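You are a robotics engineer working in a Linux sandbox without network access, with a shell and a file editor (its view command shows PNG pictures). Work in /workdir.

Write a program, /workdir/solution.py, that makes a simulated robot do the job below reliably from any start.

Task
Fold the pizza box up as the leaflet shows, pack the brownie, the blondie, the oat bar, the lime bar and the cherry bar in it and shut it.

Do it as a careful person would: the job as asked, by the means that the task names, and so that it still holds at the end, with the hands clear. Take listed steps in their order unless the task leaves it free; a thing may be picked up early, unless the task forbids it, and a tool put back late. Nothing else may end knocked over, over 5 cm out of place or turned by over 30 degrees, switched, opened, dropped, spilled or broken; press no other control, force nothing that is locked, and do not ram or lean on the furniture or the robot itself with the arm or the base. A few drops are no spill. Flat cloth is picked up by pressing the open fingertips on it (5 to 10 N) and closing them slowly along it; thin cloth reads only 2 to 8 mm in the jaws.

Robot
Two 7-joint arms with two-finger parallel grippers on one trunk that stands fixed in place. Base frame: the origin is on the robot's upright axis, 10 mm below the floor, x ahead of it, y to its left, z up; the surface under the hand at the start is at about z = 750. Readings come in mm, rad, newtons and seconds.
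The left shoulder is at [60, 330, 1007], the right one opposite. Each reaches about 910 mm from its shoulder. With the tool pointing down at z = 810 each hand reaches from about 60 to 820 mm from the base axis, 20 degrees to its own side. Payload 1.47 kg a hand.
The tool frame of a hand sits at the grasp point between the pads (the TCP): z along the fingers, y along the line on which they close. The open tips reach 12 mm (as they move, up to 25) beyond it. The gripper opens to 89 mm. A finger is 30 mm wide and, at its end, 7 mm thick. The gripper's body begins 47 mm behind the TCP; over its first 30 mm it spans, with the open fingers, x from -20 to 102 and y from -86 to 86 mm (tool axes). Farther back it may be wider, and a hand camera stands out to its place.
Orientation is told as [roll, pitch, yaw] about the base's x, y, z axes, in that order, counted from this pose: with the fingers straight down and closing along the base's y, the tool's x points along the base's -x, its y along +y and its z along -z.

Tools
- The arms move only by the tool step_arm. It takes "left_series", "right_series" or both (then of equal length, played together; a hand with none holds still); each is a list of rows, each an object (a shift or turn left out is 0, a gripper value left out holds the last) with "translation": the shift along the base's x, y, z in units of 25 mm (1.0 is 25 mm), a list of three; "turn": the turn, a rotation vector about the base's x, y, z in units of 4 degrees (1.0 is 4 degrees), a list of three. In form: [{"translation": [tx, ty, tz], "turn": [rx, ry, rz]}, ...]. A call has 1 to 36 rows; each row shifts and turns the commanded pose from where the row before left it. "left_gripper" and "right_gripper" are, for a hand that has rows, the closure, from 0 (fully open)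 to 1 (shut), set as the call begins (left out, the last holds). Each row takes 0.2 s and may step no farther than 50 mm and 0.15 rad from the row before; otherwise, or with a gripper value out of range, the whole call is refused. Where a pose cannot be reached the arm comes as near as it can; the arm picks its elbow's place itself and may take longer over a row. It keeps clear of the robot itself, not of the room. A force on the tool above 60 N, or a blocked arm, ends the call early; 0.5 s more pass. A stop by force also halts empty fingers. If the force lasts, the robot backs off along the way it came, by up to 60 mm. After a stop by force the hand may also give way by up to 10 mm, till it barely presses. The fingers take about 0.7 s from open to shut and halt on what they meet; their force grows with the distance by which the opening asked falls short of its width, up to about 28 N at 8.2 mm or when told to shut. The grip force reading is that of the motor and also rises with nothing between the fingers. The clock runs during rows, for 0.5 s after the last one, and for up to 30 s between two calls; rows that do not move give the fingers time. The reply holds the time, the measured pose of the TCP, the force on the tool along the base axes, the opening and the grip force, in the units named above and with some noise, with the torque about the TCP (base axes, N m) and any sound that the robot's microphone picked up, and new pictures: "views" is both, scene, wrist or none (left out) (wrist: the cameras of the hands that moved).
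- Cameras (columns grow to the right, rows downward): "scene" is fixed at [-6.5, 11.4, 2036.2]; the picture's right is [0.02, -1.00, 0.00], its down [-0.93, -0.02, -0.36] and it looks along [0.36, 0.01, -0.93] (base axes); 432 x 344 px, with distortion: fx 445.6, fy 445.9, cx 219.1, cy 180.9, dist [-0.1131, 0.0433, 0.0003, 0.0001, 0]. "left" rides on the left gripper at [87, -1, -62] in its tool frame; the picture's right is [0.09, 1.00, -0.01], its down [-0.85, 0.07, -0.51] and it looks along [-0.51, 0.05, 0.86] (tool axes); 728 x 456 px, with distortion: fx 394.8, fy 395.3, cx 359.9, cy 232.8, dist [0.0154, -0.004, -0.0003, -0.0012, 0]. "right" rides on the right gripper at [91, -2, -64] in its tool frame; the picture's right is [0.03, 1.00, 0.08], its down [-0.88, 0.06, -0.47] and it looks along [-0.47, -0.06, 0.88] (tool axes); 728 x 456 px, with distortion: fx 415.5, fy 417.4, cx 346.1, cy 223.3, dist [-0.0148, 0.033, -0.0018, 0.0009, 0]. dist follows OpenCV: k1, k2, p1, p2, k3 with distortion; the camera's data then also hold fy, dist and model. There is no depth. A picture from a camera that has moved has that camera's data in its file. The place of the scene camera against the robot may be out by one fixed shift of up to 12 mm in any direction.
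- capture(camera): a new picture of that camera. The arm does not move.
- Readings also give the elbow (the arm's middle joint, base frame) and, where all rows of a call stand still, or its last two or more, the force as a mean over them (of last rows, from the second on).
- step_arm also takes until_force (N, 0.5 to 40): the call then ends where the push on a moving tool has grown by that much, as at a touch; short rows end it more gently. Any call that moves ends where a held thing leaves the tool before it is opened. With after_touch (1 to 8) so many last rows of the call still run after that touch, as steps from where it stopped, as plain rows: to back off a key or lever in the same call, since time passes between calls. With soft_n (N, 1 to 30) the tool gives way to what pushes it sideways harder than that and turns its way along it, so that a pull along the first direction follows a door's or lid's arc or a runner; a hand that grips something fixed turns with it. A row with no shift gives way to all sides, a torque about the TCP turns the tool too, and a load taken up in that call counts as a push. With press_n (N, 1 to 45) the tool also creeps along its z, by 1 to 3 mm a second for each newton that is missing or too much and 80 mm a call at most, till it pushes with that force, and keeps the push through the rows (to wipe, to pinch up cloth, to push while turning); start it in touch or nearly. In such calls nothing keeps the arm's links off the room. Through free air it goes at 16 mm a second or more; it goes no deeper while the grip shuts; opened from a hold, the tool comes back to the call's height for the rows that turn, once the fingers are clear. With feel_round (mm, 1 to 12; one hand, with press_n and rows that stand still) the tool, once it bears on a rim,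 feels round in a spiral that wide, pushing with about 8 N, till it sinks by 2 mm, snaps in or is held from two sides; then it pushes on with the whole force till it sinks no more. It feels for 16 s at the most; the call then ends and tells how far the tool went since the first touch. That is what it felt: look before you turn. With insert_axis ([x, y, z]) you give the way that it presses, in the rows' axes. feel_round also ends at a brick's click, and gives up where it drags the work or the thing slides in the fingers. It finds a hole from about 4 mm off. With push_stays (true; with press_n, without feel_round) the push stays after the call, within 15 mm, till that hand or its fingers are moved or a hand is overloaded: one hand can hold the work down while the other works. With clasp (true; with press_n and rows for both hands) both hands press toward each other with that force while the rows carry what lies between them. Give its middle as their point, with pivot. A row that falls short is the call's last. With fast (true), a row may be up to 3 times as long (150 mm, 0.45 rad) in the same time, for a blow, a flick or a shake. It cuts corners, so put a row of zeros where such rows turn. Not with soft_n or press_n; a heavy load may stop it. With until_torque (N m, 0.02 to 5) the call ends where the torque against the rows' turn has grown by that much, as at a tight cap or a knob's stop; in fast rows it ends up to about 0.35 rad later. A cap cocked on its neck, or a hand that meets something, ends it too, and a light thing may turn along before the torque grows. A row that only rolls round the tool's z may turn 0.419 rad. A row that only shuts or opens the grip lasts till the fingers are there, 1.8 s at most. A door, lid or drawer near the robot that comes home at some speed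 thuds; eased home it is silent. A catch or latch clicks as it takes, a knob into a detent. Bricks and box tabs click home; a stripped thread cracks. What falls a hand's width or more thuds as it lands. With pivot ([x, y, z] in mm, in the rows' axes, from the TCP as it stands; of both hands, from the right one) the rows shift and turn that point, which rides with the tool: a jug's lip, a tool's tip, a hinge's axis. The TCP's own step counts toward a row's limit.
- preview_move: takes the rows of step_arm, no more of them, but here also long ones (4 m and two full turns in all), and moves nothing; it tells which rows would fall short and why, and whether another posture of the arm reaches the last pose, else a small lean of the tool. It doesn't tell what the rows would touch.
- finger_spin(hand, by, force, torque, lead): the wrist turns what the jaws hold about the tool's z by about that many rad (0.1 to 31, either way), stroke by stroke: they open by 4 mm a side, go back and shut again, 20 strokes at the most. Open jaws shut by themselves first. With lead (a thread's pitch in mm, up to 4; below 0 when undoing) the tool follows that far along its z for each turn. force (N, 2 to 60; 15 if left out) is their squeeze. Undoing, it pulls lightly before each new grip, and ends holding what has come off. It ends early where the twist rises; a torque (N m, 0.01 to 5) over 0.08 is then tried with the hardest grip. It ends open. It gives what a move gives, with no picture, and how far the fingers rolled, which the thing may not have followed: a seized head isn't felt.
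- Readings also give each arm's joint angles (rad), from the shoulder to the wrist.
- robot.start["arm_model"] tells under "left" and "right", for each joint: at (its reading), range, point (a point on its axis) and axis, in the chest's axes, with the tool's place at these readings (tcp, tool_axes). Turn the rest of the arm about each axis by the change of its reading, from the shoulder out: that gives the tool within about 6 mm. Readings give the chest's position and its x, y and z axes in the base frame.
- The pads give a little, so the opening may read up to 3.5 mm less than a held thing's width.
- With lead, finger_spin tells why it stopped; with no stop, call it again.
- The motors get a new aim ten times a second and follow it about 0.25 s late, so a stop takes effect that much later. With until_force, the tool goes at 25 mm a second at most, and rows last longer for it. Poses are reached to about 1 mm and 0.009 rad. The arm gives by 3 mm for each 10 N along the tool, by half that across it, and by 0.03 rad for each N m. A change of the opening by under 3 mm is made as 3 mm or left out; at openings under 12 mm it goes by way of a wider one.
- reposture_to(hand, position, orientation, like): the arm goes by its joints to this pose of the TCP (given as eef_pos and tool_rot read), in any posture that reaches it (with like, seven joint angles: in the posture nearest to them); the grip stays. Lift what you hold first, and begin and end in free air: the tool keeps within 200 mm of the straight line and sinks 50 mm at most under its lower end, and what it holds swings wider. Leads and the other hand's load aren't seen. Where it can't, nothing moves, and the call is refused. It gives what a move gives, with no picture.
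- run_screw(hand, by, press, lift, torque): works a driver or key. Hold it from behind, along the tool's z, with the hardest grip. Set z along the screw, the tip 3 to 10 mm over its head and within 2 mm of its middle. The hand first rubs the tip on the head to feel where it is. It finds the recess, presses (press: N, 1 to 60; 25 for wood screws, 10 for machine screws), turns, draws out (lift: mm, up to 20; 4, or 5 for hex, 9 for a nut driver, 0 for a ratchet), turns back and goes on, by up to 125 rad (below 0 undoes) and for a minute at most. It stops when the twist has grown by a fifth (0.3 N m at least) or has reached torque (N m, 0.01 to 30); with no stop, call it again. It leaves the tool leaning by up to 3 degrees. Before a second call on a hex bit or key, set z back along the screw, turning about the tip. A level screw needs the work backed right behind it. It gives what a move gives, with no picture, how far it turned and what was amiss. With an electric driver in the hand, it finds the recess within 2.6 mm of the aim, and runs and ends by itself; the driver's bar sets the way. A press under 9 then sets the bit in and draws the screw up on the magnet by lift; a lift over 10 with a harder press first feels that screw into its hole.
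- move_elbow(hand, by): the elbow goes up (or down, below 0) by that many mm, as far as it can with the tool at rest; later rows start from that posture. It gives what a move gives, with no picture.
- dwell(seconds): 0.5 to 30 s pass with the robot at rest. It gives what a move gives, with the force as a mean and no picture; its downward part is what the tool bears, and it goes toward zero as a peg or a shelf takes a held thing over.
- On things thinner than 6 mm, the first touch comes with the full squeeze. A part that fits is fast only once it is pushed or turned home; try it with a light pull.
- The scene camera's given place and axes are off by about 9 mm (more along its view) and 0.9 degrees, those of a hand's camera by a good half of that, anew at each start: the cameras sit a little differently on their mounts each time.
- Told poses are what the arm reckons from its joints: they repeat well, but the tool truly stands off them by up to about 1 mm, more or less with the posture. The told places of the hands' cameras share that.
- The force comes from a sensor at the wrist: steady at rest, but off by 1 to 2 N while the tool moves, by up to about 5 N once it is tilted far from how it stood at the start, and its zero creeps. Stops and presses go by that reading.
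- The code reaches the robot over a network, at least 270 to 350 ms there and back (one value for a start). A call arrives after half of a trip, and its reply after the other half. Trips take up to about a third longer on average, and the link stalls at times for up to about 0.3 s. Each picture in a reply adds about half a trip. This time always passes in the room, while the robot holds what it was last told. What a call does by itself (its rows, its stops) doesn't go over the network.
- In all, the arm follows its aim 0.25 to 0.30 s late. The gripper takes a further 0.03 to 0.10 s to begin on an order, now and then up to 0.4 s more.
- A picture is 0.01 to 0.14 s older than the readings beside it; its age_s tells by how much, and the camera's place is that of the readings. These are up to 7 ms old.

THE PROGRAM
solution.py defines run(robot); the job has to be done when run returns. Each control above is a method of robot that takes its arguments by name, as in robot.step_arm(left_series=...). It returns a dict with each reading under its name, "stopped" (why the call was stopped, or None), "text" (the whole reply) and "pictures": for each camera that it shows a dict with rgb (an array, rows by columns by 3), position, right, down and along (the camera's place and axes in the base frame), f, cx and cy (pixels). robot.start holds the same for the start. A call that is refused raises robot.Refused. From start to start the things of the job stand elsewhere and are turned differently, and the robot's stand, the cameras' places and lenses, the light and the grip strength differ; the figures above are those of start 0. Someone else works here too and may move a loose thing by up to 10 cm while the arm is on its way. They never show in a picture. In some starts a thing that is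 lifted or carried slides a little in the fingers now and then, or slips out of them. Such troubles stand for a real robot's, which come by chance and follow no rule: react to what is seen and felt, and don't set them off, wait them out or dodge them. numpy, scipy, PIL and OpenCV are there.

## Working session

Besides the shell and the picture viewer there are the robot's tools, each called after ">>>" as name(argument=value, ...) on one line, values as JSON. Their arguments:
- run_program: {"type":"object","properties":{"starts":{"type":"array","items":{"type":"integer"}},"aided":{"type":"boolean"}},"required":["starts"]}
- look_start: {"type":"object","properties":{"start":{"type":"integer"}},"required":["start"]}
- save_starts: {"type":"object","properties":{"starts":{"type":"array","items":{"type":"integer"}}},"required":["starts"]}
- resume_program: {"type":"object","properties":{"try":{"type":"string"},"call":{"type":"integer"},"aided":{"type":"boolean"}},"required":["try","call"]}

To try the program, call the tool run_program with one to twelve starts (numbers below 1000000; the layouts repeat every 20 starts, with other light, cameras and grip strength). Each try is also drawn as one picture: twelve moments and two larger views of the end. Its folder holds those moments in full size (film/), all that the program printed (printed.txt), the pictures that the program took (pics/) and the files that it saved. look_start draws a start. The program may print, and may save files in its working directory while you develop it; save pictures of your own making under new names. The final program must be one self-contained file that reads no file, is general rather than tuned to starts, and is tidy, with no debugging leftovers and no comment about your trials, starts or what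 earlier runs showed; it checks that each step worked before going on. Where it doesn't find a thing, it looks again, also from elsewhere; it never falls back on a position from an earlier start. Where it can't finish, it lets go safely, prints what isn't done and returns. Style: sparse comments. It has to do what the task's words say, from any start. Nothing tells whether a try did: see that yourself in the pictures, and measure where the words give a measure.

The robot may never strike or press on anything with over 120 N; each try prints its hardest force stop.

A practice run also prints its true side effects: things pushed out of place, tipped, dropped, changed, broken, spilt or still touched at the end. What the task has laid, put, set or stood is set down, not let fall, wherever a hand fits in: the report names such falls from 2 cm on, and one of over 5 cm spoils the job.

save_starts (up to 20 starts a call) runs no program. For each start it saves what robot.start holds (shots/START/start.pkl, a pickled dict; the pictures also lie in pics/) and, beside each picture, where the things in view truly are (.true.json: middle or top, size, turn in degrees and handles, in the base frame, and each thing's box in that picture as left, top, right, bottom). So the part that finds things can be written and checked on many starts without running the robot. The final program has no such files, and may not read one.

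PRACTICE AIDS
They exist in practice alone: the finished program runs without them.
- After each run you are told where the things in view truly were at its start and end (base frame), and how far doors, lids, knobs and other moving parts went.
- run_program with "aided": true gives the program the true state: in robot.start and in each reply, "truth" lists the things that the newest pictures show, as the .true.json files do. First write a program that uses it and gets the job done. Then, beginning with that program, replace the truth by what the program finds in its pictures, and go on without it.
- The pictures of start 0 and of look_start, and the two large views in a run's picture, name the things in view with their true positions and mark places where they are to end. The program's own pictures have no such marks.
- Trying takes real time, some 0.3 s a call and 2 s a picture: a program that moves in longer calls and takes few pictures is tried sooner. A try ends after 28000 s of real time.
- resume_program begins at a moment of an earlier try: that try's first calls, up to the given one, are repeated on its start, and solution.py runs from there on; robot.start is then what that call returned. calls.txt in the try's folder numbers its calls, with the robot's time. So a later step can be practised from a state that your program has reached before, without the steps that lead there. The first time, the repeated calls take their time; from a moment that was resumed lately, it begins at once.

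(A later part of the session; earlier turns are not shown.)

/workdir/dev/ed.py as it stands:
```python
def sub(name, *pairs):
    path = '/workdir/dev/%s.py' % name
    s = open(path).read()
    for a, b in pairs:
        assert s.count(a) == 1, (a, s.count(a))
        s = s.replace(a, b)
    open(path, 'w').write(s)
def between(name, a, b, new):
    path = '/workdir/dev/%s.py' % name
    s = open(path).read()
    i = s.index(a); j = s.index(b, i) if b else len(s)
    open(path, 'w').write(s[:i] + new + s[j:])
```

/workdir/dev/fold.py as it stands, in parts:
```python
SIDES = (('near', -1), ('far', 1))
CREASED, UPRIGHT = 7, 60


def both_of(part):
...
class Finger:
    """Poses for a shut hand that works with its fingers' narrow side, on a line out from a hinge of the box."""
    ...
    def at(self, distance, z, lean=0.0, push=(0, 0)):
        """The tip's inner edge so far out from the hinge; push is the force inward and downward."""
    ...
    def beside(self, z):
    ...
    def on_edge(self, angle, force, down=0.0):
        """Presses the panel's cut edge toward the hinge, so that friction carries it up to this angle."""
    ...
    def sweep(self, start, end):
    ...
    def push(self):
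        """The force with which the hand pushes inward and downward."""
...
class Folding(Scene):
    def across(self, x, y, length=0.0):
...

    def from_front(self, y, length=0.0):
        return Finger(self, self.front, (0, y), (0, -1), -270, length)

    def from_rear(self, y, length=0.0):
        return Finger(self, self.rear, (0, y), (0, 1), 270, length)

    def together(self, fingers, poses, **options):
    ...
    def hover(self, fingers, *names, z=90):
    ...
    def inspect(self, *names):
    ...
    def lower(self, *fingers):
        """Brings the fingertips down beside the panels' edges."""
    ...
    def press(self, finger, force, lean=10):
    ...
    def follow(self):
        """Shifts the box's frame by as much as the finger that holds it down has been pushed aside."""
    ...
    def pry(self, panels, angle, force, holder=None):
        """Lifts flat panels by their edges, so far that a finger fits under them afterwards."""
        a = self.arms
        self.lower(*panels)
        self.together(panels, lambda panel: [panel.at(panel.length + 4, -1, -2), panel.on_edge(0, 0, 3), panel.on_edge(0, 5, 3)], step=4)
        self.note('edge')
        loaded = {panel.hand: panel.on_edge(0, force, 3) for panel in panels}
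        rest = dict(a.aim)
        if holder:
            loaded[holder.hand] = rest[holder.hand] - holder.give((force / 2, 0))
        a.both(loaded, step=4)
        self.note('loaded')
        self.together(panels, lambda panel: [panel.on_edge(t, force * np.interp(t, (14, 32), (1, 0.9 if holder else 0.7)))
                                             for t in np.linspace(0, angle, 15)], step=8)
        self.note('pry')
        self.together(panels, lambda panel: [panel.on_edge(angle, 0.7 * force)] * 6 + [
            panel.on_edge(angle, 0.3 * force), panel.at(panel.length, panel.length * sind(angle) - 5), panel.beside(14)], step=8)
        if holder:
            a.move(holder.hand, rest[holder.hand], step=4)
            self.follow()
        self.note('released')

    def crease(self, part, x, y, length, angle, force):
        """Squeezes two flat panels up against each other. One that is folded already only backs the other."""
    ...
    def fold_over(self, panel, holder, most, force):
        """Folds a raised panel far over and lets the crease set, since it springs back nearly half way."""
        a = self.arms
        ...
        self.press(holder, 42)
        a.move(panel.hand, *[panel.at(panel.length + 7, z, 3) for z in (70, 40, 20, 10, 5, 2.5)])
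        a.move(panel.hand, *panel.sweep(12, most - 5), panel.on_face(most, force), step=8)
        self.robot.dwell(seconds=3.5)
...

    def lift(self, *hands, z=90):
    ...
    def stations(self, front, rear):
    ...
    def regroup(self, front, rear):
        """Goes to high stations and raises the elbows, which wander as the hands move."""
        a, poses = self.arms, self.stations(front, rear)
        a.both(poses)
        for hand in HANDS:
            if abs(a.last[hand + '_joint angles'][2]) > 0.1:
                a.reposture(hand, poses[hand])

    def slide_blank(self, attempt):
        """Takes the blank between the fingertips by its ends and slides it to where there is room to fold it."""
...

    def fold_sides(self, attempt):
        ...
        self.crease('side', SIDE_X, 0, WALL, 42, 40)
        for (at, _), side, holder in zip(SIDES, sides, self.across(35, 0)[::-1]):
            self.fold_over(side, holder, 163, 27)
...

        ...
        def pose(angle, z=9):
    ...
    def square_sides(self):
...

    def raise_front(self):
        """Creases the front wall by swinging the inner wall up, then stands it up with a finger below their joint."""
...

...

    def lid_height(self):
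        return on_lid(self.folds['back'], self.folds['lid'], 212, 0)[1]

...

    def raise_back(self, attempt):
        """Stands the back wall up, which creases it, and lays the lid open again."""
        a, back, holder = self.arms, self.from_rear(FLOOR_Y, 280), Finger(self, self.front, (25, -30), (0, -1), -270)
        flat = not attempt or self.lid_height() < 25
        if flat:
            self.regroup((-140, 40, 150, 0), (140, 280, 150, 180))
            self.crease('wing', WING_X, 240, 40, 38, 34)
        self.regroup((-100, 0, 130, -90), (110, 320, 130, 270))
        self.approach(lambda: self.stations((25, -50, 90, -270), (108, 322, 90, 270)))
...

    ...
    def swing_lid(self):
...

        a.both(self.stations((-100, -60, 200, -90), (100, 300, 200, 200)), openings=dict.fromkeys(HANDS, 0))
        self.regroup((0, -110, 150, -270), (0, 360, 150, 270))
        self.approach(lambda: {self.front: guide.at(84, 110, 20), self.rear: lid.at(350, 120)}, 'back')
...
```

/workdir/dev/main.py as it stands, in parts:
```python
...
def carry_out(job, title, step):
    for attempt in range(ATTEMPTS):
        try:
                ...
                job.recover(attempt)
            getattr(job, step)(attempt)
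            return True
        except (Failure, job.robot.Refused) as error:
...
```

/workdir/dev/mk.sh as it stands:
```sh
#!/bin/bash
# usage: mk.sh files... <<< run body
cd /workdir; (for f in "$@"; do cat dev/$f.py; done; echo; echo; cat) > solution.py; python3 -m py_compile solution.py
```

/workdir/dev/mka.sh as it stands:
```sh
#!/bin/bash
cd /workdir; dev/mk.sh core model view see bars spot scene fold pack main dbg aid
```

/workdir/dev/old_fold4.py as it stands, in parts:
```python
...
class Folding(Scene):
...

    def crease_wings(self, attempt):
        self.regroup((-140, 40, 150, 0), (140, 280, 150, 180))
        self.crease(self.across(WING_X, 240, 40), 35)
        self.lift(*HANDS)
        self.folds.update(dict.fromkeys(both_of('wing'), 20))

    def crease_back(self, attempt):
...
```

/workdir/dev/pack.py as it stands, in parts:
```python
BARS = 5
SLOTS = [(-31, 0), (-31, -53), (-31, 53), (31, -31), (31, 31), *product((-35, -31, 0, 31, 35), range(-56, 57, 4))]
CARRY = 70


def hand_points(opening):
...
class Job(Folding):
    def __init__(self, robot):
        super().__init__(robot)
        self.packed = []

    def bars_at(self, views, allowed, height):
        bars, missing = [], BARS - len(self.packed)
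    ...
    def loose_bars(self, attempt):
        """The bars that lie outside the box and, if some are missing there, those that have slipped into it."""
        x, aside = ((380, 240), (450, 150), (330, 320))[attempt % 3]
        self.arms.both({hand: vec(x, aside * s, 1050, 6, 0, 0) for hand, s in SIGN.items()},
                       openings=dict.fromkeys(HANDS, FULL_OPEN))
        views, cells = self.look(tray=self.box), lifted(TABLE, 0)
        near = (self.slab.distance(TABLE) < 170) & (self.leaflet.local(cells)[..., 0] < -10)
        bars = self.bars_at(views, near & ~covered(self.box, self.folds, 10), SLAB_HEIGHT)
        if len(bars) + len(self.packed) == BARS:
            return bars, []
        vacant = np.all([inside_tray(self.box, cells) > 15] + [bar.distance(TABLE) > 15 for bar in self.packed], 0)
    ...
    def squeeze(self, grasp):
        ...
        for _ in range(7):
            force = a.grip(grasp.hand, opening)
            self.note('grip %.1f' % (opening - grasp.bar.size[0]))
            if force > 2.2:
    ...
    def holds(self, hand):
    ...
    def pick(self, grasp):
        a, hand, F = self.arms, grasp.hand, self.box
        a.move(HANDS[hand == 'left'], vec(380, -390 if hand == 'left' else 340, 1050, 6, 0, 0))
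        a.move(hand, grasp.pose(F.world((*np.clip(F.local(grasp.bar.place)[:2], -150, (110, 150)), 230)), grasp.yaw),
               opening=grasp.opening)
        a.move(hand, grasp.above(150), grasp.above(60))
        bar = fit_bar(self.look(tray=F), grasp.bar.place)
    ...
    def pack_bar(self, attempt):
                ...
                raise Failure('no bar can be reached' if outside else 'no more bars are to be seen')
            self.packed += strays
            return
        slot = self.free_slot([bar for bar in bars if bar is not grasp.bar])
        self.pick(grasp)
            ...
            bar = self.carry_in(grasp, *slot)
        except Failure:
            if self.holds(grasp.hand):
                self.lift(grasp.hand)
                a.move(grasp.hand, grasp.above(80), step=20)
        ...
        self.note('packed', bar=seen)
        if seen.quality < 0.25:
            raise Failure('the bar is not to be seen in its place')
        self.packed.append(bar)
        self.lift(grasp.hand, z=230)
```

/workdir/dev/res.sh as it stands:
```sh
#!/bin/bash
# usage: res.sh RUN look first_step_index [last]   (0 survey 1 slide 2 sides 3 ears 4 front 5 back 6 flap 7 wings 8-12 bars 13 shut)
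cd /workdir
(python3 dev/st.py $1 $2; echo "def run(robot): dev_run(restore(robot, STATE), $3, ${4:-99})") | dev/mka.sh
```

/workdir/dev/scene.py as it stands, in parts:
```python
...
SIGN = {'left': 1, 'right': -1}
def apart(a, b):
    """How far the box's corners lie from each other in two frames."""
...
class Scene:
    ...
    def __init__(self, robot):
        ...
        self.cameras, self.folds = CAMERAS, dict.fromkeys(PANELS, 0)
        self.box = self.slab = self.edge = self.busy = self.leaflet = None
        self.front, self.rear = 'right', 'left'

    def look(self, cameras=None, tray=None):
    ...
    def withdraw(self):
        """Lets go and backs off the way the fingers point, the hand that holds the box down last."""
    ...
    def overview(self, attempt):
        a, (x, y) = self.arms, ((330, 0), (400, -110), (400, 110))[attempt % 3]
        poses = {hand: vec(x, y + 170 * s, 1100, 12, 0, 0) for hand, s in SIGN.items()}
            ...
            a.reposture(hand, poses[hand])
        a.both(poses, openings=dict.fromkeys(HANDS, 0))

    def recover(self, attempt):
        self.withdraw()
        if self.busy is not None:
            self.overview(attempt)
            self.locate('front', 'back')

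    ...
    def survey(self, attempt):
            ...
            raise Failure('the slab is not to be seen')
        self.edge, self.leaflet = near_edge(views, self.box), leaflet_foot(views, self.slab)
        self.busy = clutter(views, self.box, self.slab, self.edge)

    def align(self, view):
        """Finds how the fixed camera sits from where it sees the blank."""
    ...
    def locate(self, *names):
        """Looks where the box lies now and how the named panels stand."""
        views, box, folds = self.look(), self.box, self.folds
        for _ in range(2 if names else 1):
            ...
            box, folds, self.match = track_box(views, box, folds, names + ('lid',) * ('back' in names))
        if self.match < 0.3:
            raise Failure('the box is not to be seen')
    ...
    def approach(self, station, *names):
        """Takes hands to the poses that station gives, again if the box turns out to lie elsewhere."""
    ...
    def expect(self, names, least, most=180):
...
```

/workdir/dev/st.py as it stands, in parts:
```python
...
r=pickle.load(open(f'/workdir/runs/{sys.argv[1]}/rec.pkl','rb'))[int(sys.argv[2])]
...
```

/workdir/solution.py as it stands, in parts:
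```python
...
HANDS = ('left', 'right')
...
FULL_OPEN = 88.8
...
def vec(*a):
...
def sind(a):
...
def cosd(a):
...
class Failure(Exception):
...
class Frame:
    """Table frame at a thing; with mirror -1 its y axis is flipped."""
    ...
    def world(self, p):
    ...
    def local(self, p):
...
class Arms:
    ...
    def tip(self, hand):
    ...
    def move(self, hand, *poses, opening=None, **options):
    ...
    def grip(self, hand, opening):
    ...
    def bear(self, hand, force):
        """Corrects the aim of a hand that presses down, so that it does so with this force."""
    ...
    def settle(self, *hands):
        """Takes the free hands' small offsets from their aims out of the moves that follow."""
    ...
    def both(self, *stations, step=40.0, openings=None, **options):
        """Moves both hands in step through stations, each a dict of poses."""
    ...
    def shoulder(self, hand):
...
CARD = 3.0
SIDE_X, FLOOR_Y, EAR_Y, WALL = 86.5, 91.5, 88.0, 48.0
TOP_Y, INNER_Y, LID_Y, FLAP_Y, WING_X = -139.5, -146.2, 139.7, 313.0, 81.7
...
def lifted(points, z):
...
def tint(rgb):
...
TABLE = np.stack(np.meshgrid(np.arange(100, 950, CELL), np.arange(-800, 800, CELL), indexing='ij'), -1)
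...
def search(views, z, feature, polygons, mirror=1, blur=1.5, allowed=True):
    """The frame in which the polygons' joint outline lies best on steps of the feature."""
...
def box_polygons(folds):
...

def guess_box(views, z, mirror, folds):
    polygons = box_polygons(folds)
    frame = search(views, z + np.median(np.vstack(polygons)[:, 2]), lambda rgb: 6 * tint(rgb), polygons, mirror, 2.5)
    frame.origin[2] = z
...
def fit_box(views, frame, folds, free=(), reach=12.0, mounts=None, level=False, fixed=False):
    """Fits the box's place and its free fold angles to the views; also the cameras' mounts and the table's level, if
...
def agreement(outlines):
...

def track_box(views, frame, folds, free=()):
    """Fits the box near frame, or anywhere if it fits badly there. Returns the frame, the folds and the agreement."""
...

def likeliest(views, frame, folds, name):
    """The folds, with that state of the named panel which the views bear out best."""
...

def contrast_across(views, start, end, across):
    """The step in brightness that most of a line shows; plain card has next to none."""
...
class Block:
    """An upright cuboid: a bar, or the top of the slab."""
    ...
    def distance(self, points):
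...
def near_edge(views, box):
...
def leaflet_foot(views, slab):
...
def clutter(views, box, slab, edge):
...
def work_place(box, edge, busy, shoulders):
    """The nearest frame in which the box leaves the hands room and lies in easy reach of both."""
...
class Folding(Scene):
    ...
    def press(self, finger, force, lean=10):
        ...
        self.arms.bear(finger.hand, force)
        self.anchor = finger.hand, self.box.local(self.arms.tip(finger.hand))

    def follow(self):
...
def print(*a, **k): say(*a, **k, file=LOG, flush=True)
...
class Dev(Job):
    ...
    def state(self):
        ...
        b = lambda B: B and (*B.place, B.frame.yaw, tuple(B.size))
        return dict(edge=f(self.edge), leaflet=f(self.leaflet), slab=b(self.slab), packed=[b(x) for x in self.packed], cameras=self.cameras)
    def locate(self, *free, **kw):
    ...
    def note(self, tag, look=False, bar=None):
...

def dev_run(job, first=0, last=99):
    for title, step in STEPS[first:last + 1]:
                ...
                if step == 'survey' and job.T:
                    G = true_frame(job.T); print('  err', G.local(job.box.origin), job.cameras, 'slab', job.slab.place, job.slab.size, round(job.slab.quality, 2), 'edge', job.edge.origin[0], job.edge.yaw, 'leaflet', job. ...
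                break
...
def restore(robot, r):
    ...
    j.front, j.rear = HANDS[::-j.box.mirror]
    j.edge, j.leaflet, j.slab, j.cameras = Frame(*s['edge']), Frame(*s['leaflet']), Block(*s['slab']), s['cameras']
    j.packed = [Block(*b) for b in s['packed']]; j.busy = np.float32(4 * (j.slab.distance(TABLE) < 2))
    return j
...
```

```bash
cd /workdir && cp dev/fold.py dev/old_fold5.py && cp dev/scene.py dev/old_scene.py && cp dev/pack.py dev/old_pack2.py && cat > /tmp/p.py <<'E'
import sys; sys.path.insert(0,'/workdir/dev')
from ed import *

# --- vision
between('see', 'def track_box(', 'def likeliest(', '')
sub('see',
('''def guess_box(views, z, mirror, folds):
    polygons = box_polygons(folds)
    frame = search(views, z + np.median(np.vstack(polygons)[:, 2]), lambda rgb: 6 * tint(rgb), polygons, mirror, 2.5)''',
'''def guess_box(views, z, mirror, folds, allowed=True):
    polygons = box_polygons(folds)
    frame = search(views, z + np.median(np.vstack(polygons)[:, 2]), lambda rgb: 6 * tint(rgb), polygons, mirror, 2.5, allowed)'''),
('def contrast_across(', '''def track_box(views, frame, folds, names):
    """Fits the box and the named folds near frame, or farther off if it fits badly. Returns the agreement too."""
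    def refit(box, state):
        for _ in range(2 if names else 1):
            for name in names:
                state = likeliest(views, box, state, name)
            box, state, outlines = fit_box(views, box, state, names + ('lid',) * ('back' in names))
        return box, state, agreement(outlines)

    near = refit(frame, folds)
    if near[2] > 0.62:
        return near
    guess = guess_box(views, frame.origin[2], frame.mirror, folds, np.linalg.norm(TABLE - frame.origin[:2], axis=-1) < 170)
    far = refit(fit_box(views, guess, folds, reach=25)[0], folds)
    return far if far[2] > max(0.5, near[2] + 0.08) else near


def contrast_across('''))
between('scene', '        views, box, folds = self.look(), self.box, self.folds', '        if self.match < 0.3', '''        views = self.look()
        box, folds, self.match = track_box(views, self.box, self.folds, names)
''')
sub('scene',
('((330, 0), (400, -110), (400, 110))[attempt % 3]', '((450, 0), (440, -110), (450, 110))[attempt % 3] if attempt else (330, 0)'),
('self.box = self.slab = self.edge = self.busy = self.leaflet = None', 'self.box = self.slab = self.leaflet = self.goal = None'),
('''        if self.busy is not None:
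            self.overview(attempt)
            self.locate('front', 'back')''', '''        if self.goal:
            self.overview(attempt)
            self.locate(*self.springy)'''),
("        self.front, self.rear = 'right', 'left'\n", "        self.front, self.rear, self.springy = 'right', 'left', ()\n"),
('''        self.edge, self.leaflet = near_edge(views, self.box), leaflet_foot(views, self.slab)
        self.busy = clutter(views, self.box, self.slab, self.edge)
''', '''        edge, self.leaflet = near_edge(views, self.box), leaflet_foot(views, self.slab)
        self.goal = work_place(self.box, edge, clutter(views, self.box, self.slab, edge),
                               [a.shoulder(self.front), a.shoulder(self.rear)])
'''))

# --- folding
sub('fold',
('''        self.together(panels, lambda panel: [panel.on_edge(angle, 0.7 * force)] * 6 + [
            panel.on_edge(angle, 0.3 * force), panel.at(panel.length, panel.length * sind(angle) - 5), panel.beside(14)], step=8)
''', '''        self.together(panels, lambda panel: [panel.on_edge(angle, k * force) for k in [0.7] * 6 + [0.3]] + [
            panel.at(panel.length * cosd(t) + 1.5, max(panel.length * sind(t) - 8, 3)) for t in (angle - 4, 28, 18, 8)
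        ] + [panel.beside(7)], step=5)
'''),
('''        a.move(panel.hand, *[panel.at(panel.length + 7, z, 3) for z in (70, 40, 20, 10, 5, 2.5)])
        a.move(panel.hand, *panel.sweep(12, most - 5),''', '''        self.lower(panel)
        a.move(panel.hand, panel.at(panel.length + 7, 2.5, 3), step=3)
        a.move(panel.hand, *panel.sweep(12, most - 5),'''))
between('fold', '    def slide_blank(', '        for (at, _), side, holder in zip(SIDES', '''    def glide(self, hold):
        """Moves the hands, in the poses that hold gives, along with the box to its goal."""
        start, frames, path = self.box, [], []
        for k in np.linspace(0, 1, int(apart(start, self.goal) / 20) + 2):
            self.box = Frame(*(start.origin + k * (self.goal.origin - start.origin)),
                             start.yaw + k * (self.goal.yaw - start.yaw), start.mirror)
            frames.append(self.box)
            path.append(hold())
        if self.arms.both(*path, touch=True, until_force=14):
            self.box = frames[np.argmin([np.linalg.norm(poses[self.front] - self.arms.aim[self.front]) for poses in path])]

    def slide_by_ends(self):
        ends = (Finger(self, self.front, (0, -192), (0, -1), -90), Finger(self, self.rear, (0, 351.5), (0, 1), 90))
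        self.regroup((0, -90, 170, -90), (0, 250, 170, 90))
        self.hover(ends)
        self.lower(*ends)
        self.together(ends, lambda end: [end.at(4, 0.4, -2), end.at(0, 0.4, -2, (5, 0))], step=3)
        self.glide(lambda: {end.hand: end.at(0, 0.4, -2, (5, 0)) for end in ends})
        self.together(ends, lambda end: [end.at(4, 1), end.at(5, 30)], step=8)
        self.hover(ends)

    def slide_by_wall(self):
        def hold(z=25):
            return {self.front: self.box.pose((-SIDE_X, -20, z), -270)}

        a = self.arms
        self.approach(lambda: {**hold(130), self.rear: self.box.pose((40, 170, 170), 270)})
        a.both(hold(62), openings={self.front: 30})
        a.both(hold(), until_force=5)
        a.grip(self.front, 0)
        self.glide(hold)
        a.grip(self.front, 30)
        a.both(hold(130))
        a.grip(self.front, 0)
        self.locate()

    def make_room(self):
        """Slides the box to where there is room to fold it, whenever it lies elsewhere."""
        for _ in range(3):
            if not self.goal or self.folds['lid'] > 45 or apart(self.box, self.goal) < 14:
                return
            if self.front_is_flat():
                self.slide_by_ends()
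            else:
                self.slide_by_wall()
        if apart(self.box, self.goal) > 40:
            raise Failure('the box does not follow the fingers')

    def front_is_flat(self):
        return self.folds['front'] + self.folds['inner'] < 12

    def crease_sides(self, attempt):
        self.springy = both_of('side')
        self.regroup((-120, -110, 150, 0), (120, 170, 150, 180))
        self.crease('side', SIDE_X, 0, WALL, 42, 40)

    def fold_sides(self, attempt):
        names, sides = both_of('side'), self.across(SIDE_X, 0, WALL)
        self.crease_sides(attempt)
''')
between('fold', '    def raise_front(', '    def lid_height(', '''    def crease_front(self, attempt):
        """Creases the front wall by swinging the inner wall up."""
        a, hand, self.springy = self.arms, self.front, ['front']
        inner, wall, holder = self.from_front(TOP_Y, 53), self.from_front(-FLOOR_Y), self.from_rear(35)
        self.regroup((0, -110, 130, -270), (0, 130, 130, 270))
        if self.folds['front'] < 25:
            self.press(holder, 48)
            self.square_sides()
            self.hover([inner], z=100)
            self.anchor = holder.hand, self.box.local(a.tip(holder.hand))
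            if self.front_is_flat():
                self.pry([inner], 44, 21, holder)
            arc = [wall.at(92 * cosd(t), 87 * sind(t), min(4 + t, 15)) for t in (4, 10, 16, 22, *range(30, 101, 10))]
            a.move(hand, wall.at(107, 5, 8), step=10)
            a.move(hand, *arc, *arc[-1:] * 8, step=10)
            self.note('raised')
            a.move(hand, *arc[:3:-1], step=15)
            self.lift(*HANDS, z=130)
            self.folds.update(front=44, top=2, inner=18)
        self.inspect('front')
        self.expect(['front'], 25)

    def stand_front(self, wall):
        """Stands the front wall up with a finger below its top, and feels where it stops."""
        a = self.arms
        a.move(wall.hand, wall.at(90, 35, 20), wall.at(75, 20, 22), wall.at(45, 20, 22), step=12)
        a.move(wall.hand, *[wall.at(42 * cosd(t) + sind(t), 43 * sind(t), min(22, 50 - t / 2), (4, 0)) for t in range(40, 91, 10)],
               wall.at(1, 43, 5, (11, 0)), step=6)
        self.note('raised')
        self.box.origin += self.box.axes[:, 1] * (self.box.local(a.tip(wall.hand))[1] + 106.8)
        self.anchor = self.rear, self.box.local(a.tip(self.rear))
        a.move(wall.hand, wall.at(1, 43, 5, (4, 0)))
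        self.follow()
        self.note('raised')

    def roll_inner_wall(self):
        """Bends the wall's top over, takes the inner wall down to the floor and holds its foot over the slots."""
        a, hand = self.arms, self.front
        outside, inside = (Finger(self, hand, (ROLL_X, 0), (0, s), -270) for s in (-1, 1))
        a.move(hand, outside.at(93, 63, 2), outside.at(88, 65, 0, (3, 2)), step=5)
        self.note('over')
        a.move(hand, outside.at(84, 64, 0, (9, 7)), outside.at(79.5, 61, 0, (7, 10)), outside.at(76, 56, 0, (3, 14)), step=2)
        self.note('over')
        a.move(hand, inside.at(-80, 55, 0, (-3, 8)), inside.at(-62, 54, 0, (0, 5)), step=5)
        self.note('over')
        a.move(hand, *[inside.at(y, z, 0, (0, 6)) for y, z in ((-63, 45), (-66, 37))], step=3)
        self.note('over')
        a.move(hand, *[inside.at(y, z, 0, (0, 3)) for y, z in ((-68, 30), (-65, 20), (-62, 8))],
               inside.at(-58, 3, -2, (0, 3)), step=3)
        self.note('low')
        a.move(hand, inside.at(-66, 3, -1, (6, 0)), inside.at(-69, 3.5, -1, (10, 0)), inside.at(-80, 4, -1), step=1.5)
        gaps = [np.inf]
        for _ in range(10):
            self.follow()
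            gaps.append(self.box.local(a.tip(hand))[1] + 68.3)
            self.note('home')
            if gaps[-1] < 3 and gaps[-2] - gaps[-1] < 1:
                break
            a.move(hand, inside.at(gaps[-1] - 85, 4, -1, (min(42, inside.push()[0] + 5), 0)), step=1.5)
        a.move(hand, inside.at(gaps[-1] - 83.3, CARD, -1, (9, 35)), step=3)
        self.note('home')

    def lock_front(self, attempt):
        a = self.arms
        wall, holder = self.from_front(-FLOOR_Y, x=ROLL_X), self.from_rear(35, x=ROLL_X)
        top = Finger(self, self.rear, (56, -111), (0, 1), 270, aside=(10, 0))
        self.approach(lambda: {self.front: wall.at(90, 120), self.rear: holder.at(0, 120)}, 'front')
        if self.folds['front'] < 80:
            self.press(holder, 48)
            self.stand_front(wall)
            self.roll_inner_wall()
            self.lift(self.rear)
        a.move(self.rear, top.at(130, 100, 18), top.at(0, 85, 18), step=20)
        a.settle(self.rear)
        a.move(self.rear, top.at(0, 63, 18), top.at(0, 61, 18, (0, 35)), step=3)
        self.note('latched')
        a.bear(self.rear, 45)
        self.note('latched')
        a.move(self.rear, top.at(0, 85, 18), top.at(130, 120, 18), step=20)
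        self.lift(self.front, z=8)
        a.move(self.front, wall.at(-65, 10), wall.at(-65, 90), step=15)
        self.folds.update(front=90, top=90, inner=90)
        self.inspect('front')
        self.expect(['front'], 80)
        self.folds.update(front=90, top=90, inner=90)

''')
sub('fold',
('CREASED, UPRIGHT = 7, 60\n', 'CREASED, UPRIGHT = 7, 60\nROLL_X = -50\n'),
('''    def from_front(self, y, length=0.0):
        return Finger(self, self.front, (0, y),''', '''    def from_front(self, y, length=0.0, x=0.0):
        return Finger(self, self.front, (x, y),'''),
('''    def from_rear(self, y, length=0.0):
        return Finger(self, self.rear, (0, y),''', '''    def from_rear(self, y, length=0.0, x=0.0):
        return Finger(self, self.rear, (x, y),'''),
('''    def raise_back(self, attempt):''', '''    def crease_wings(self, attempt):
        self.springy = ['back']
        self.regroup((-140, 40, 150, 0), (140, 280, 150, 180))
        self.crease('wing', WING_X, 240, 40, 38, 34)

    def raise_back(self, attempt):'''),
('Finger(self, self.front, (25, -30), (0, -1), -270)', 'self.from_front(-30, x=25)'),
('''        if flat:
            self.regroup((-140, 40, 150, 0), (140, 280, 150, 180))
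            self.crease('wing', WING_X, 240, 40, 38, 34)
''', '''        if flat and attempt:
            self.crease_wings(attempt)
'''),
('''        a.both(self.stations((-100, -60, 200, -90), (100, 300, 200, 200)), openings=dict.fromkeys(HANDS, 0))
''', '''        self.regroup((-100, -60, 200, -90), (130, 240, 200, 200))
'''),
('''        a.both(poses)
        for hand in HANDS:
            if abs(''', '''        a.both(poses, openings=dict.fromkeys(HANDS, 0))
        for hand in HANDS:
            if abs('''))

# --- packing
sub('pack',
('''        self.packed = []

''', '''        self.contents, self.slipped = [], False

    @property
    def packed(self):
        return [Block(*self.box.world(place), self.box.yaw + yaw, size) for place, yaw, size in self.contents]

    def count_in(self, bar):
        self.contents.append((self.box.local(bar.place), bar.frame.yaw - self.box.yaw, bar.size))

'''),
('''        x, aside = ((380, 240), (450, 150), (330, 320))[attempt % 3]
        self.arms.both({hand: vec(x, aside * s, 1050, 6, 0, 0) for hand, s in SIGN.items()},
                       openings=dict.fromkeys(HANDS, FULL_OPEN))
        views, cells = self.look(tray=self.box), lifted(TABLE, 0)
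''', '''        x, aside = ((430, 210), (500, 130), (460, 320))[attempt % 3]
        self.arms.both({hand: vec(x, aside * s, 1070, 9, 0, 0) for hand, s in SIGN.items()},
                       openings=dict.fromkeys(HANDS, FULL_OPEN))
        views, cells = self.locate(), lifted(TABLE, 0)
        for view in views:
            view.tray = self.box
'''),
('''        if len(bars) + len(self.packed) == BARS:
''', '''        if len(bars) + len(self.packed) == BARS or not self.slipped:
'''),
('force = a.grip(grasp.hand, opening)\n', 'force = min(a.grip(grasp.hand, opening) for _ in range(2))\n'),
('''        a.move(HANDS[hand == 'left'], vec(380, -390 if hand == 'left' else 340, 1050, 6, 0, 0))
        a.move(hand, grasp.pose(F.world((*np.clip(F.local(grasp.bar.place)[:2], -150, (110, 150)), 230)), grasp.yaw),
               opening=grasp.opening)
''', '''        other = HANDS[hand == 'left']
        midway = F.world((*np.clip(F.local(grasp.bar.place)[:2], -150, (110, 150)), 230))
        a.both({other: WATCH[other], hand: grasp.pose(midway, grasp.yaw)}, openings={other: 0, hand: grasp.opening})
'''),
('CARRY = 70\n', "CARRY = 70\nWATCH = {'left': vec(550, 350, 1100, 0, 0, 255), 'right': vec(520, -420, 1100, 0, 0, -255)}\n"),
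('            self.packed += strays\n            return\n', '            return self.count_in(strays[0])\n'),
('''        except Failure:
            if self.holds(grasp.hand):''', '''        except Failure:
            self.slipped = True
            if self.holds(grasp.hand):'''),
('''        if seen.quality < 0.25:
''', '''        if seen.quality < 0.25:
            self.slipped = True
'''),
('        self.packed.append(bar)\n', '        self.count_in(bar)\n'))

open('/workdir/dev/main.py','w').write('''

STEPS = [('find the box', 'survey'), ('crease the sides', 'crease_sides'), ('fold the sides up', 'fold_sides'),
         ('fold the ears in', 'fold_ears'), ('fold the front wall up', 'crease_front'), ('lock the inner wall', 'lock_front'),
         ('crease the wings', 'crease_wings'), ('fold the back wall up', 'raise_back'),
         ('fold the flap in', 'fold_flap'), ('fold the wings in', 'fold_wings'),
         *[(f'pack bar {i + 1}', 'pack_bar') for i in range(BARS)], ('shut the lid', 'shut_lid')]
ATTEMPTS = 5


def carry_out(job, title, step):
    for attempt in range(ATTEMPTS):
        try:
            if attempt:
                job.recover(attempt)
            job.make_room()
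            getattr(job, step)(attempt)
            return True
        except (Failure, job.robot.Refused) as error:
            print(f'{title}: {error}')
    return False


def run(robot):
    job = Job(robot)
    for i, (title, step) in enumerate(STEPS):
        if not carry_out(job, title, step):
            job.withdraw()
            print('Not done:', ', '.join(title for title, _ in STEPS[i:]))
            return
    print('The box is folded, packed and shut.')
''')
sub('aid',
("dict(edge=f(self.edge), leaflet=f(self.leaflet), slab=b(self.slab), packed=[b(x) for x in self.packed], cameras=self.cameras)",
 "dict(goal=f(self.goal), leaflet=f(self.leaflet), slab=b(self.slab), packed=[b(x) for x in self.packed], cameras=self.cameras, springy=self.springy)"),
("                getattr(job, step)(attempt)\n", "                job.make_room()\n                getattr(job, step)(attempt)\n"),
("'edge', job.edge.origin[0], job.edge.yaw,", "'goal', job.goal.origin, job.goal.yaw,"),
("j.edge, j.leaflet, j.slab, j.cameras = Frame(*s['edge']),", "j.springy = s.get('springy', ())\n    j.goal, j.leaflet, j.slab, j.cameras = Frame(*s.get('goal', r['box'])),"),
("j.packed = [Block(*b) for b in s['packed']]; j.busy = np.float32(4 * (j.slab.distance(TABLE) < 2))", "for b in s['packed']: j.count_in(Block(*b))"),
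("for attempt in range(ATTEMPTS):", "for attempt in range(tries or ATTEMPTS):"),
("def dev_run(job, first=0, last=99):", "def dev_run(job, first=0, last=99, tries=None):"))
E
python3 /tmp/p.py && sed -i 's/^# usage.*/# usage: res.sh RUN look first [last] (0 survey 1 crease_sides 2 sides 3 ears 4 crease_front 5 lock 6 crease_wings 7 back 8 flap 9 wings 10-14 bars 15 shut)/' dev/res.sh
echo 'def run(robot): dev_run(Dev(robot), 0, 5, 1)' | dev/mka.sh && python3 -m pyflakes solution.py; grep -n "def both_of" -A2 dev/fold.py
```

```text
8:def both_of(part):
9-    return [f'{at} {part}' for at, _ in SIDES]
10-
python3.13: No module named pyflakes
```

```bash
cd /workdir && cat > /tmp/p.py <<'E'
import sys; sys.path.insert(0,'/workdir/dev')
from ed import *
sub('fold',
("        self.anchor = finger.hand, self.box.local(self.arms.tip(finger.hand))\n", """        self.pin(finger.hand)

    def pin(self, hand):
        self.anchor = hand, self.box.local(self.arms.tip(hand))
"""),
("            self.anchor = holder.hand, self.box.local(a.tip(holder.hand))\n", "            self.pin(holder.hand)\n"),
("        self.anchor = self.rear, self.box.local(a.tip(self.rear))\n", "        self.pin(self.rear)\n"),
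("        a.move(hand, inside.at(gaps[-1] - 83.3, CARD, -1, (9, 35)), step=3)\n", "        self.pin(hand)\n        a.move(hand, inside.at(gaps[-1] - 83.3, CARD, -1, (9, 35)), step=3)\n"),
("""            self.roll_inner_wall()
            self.lift(self.rear)
""", """            self.roll_inner_wall()
            self.lift(self.rear)
            self.follow()
"""))
E
python3 /tmp/p.py && echo 'def run(robot): dev_run(Dev(robot), 0, 5, 1)' | dev/mka.sh && python3 -c "import ast;ast.parse(open('solution.py').read())"
```

```text
(no output)
```

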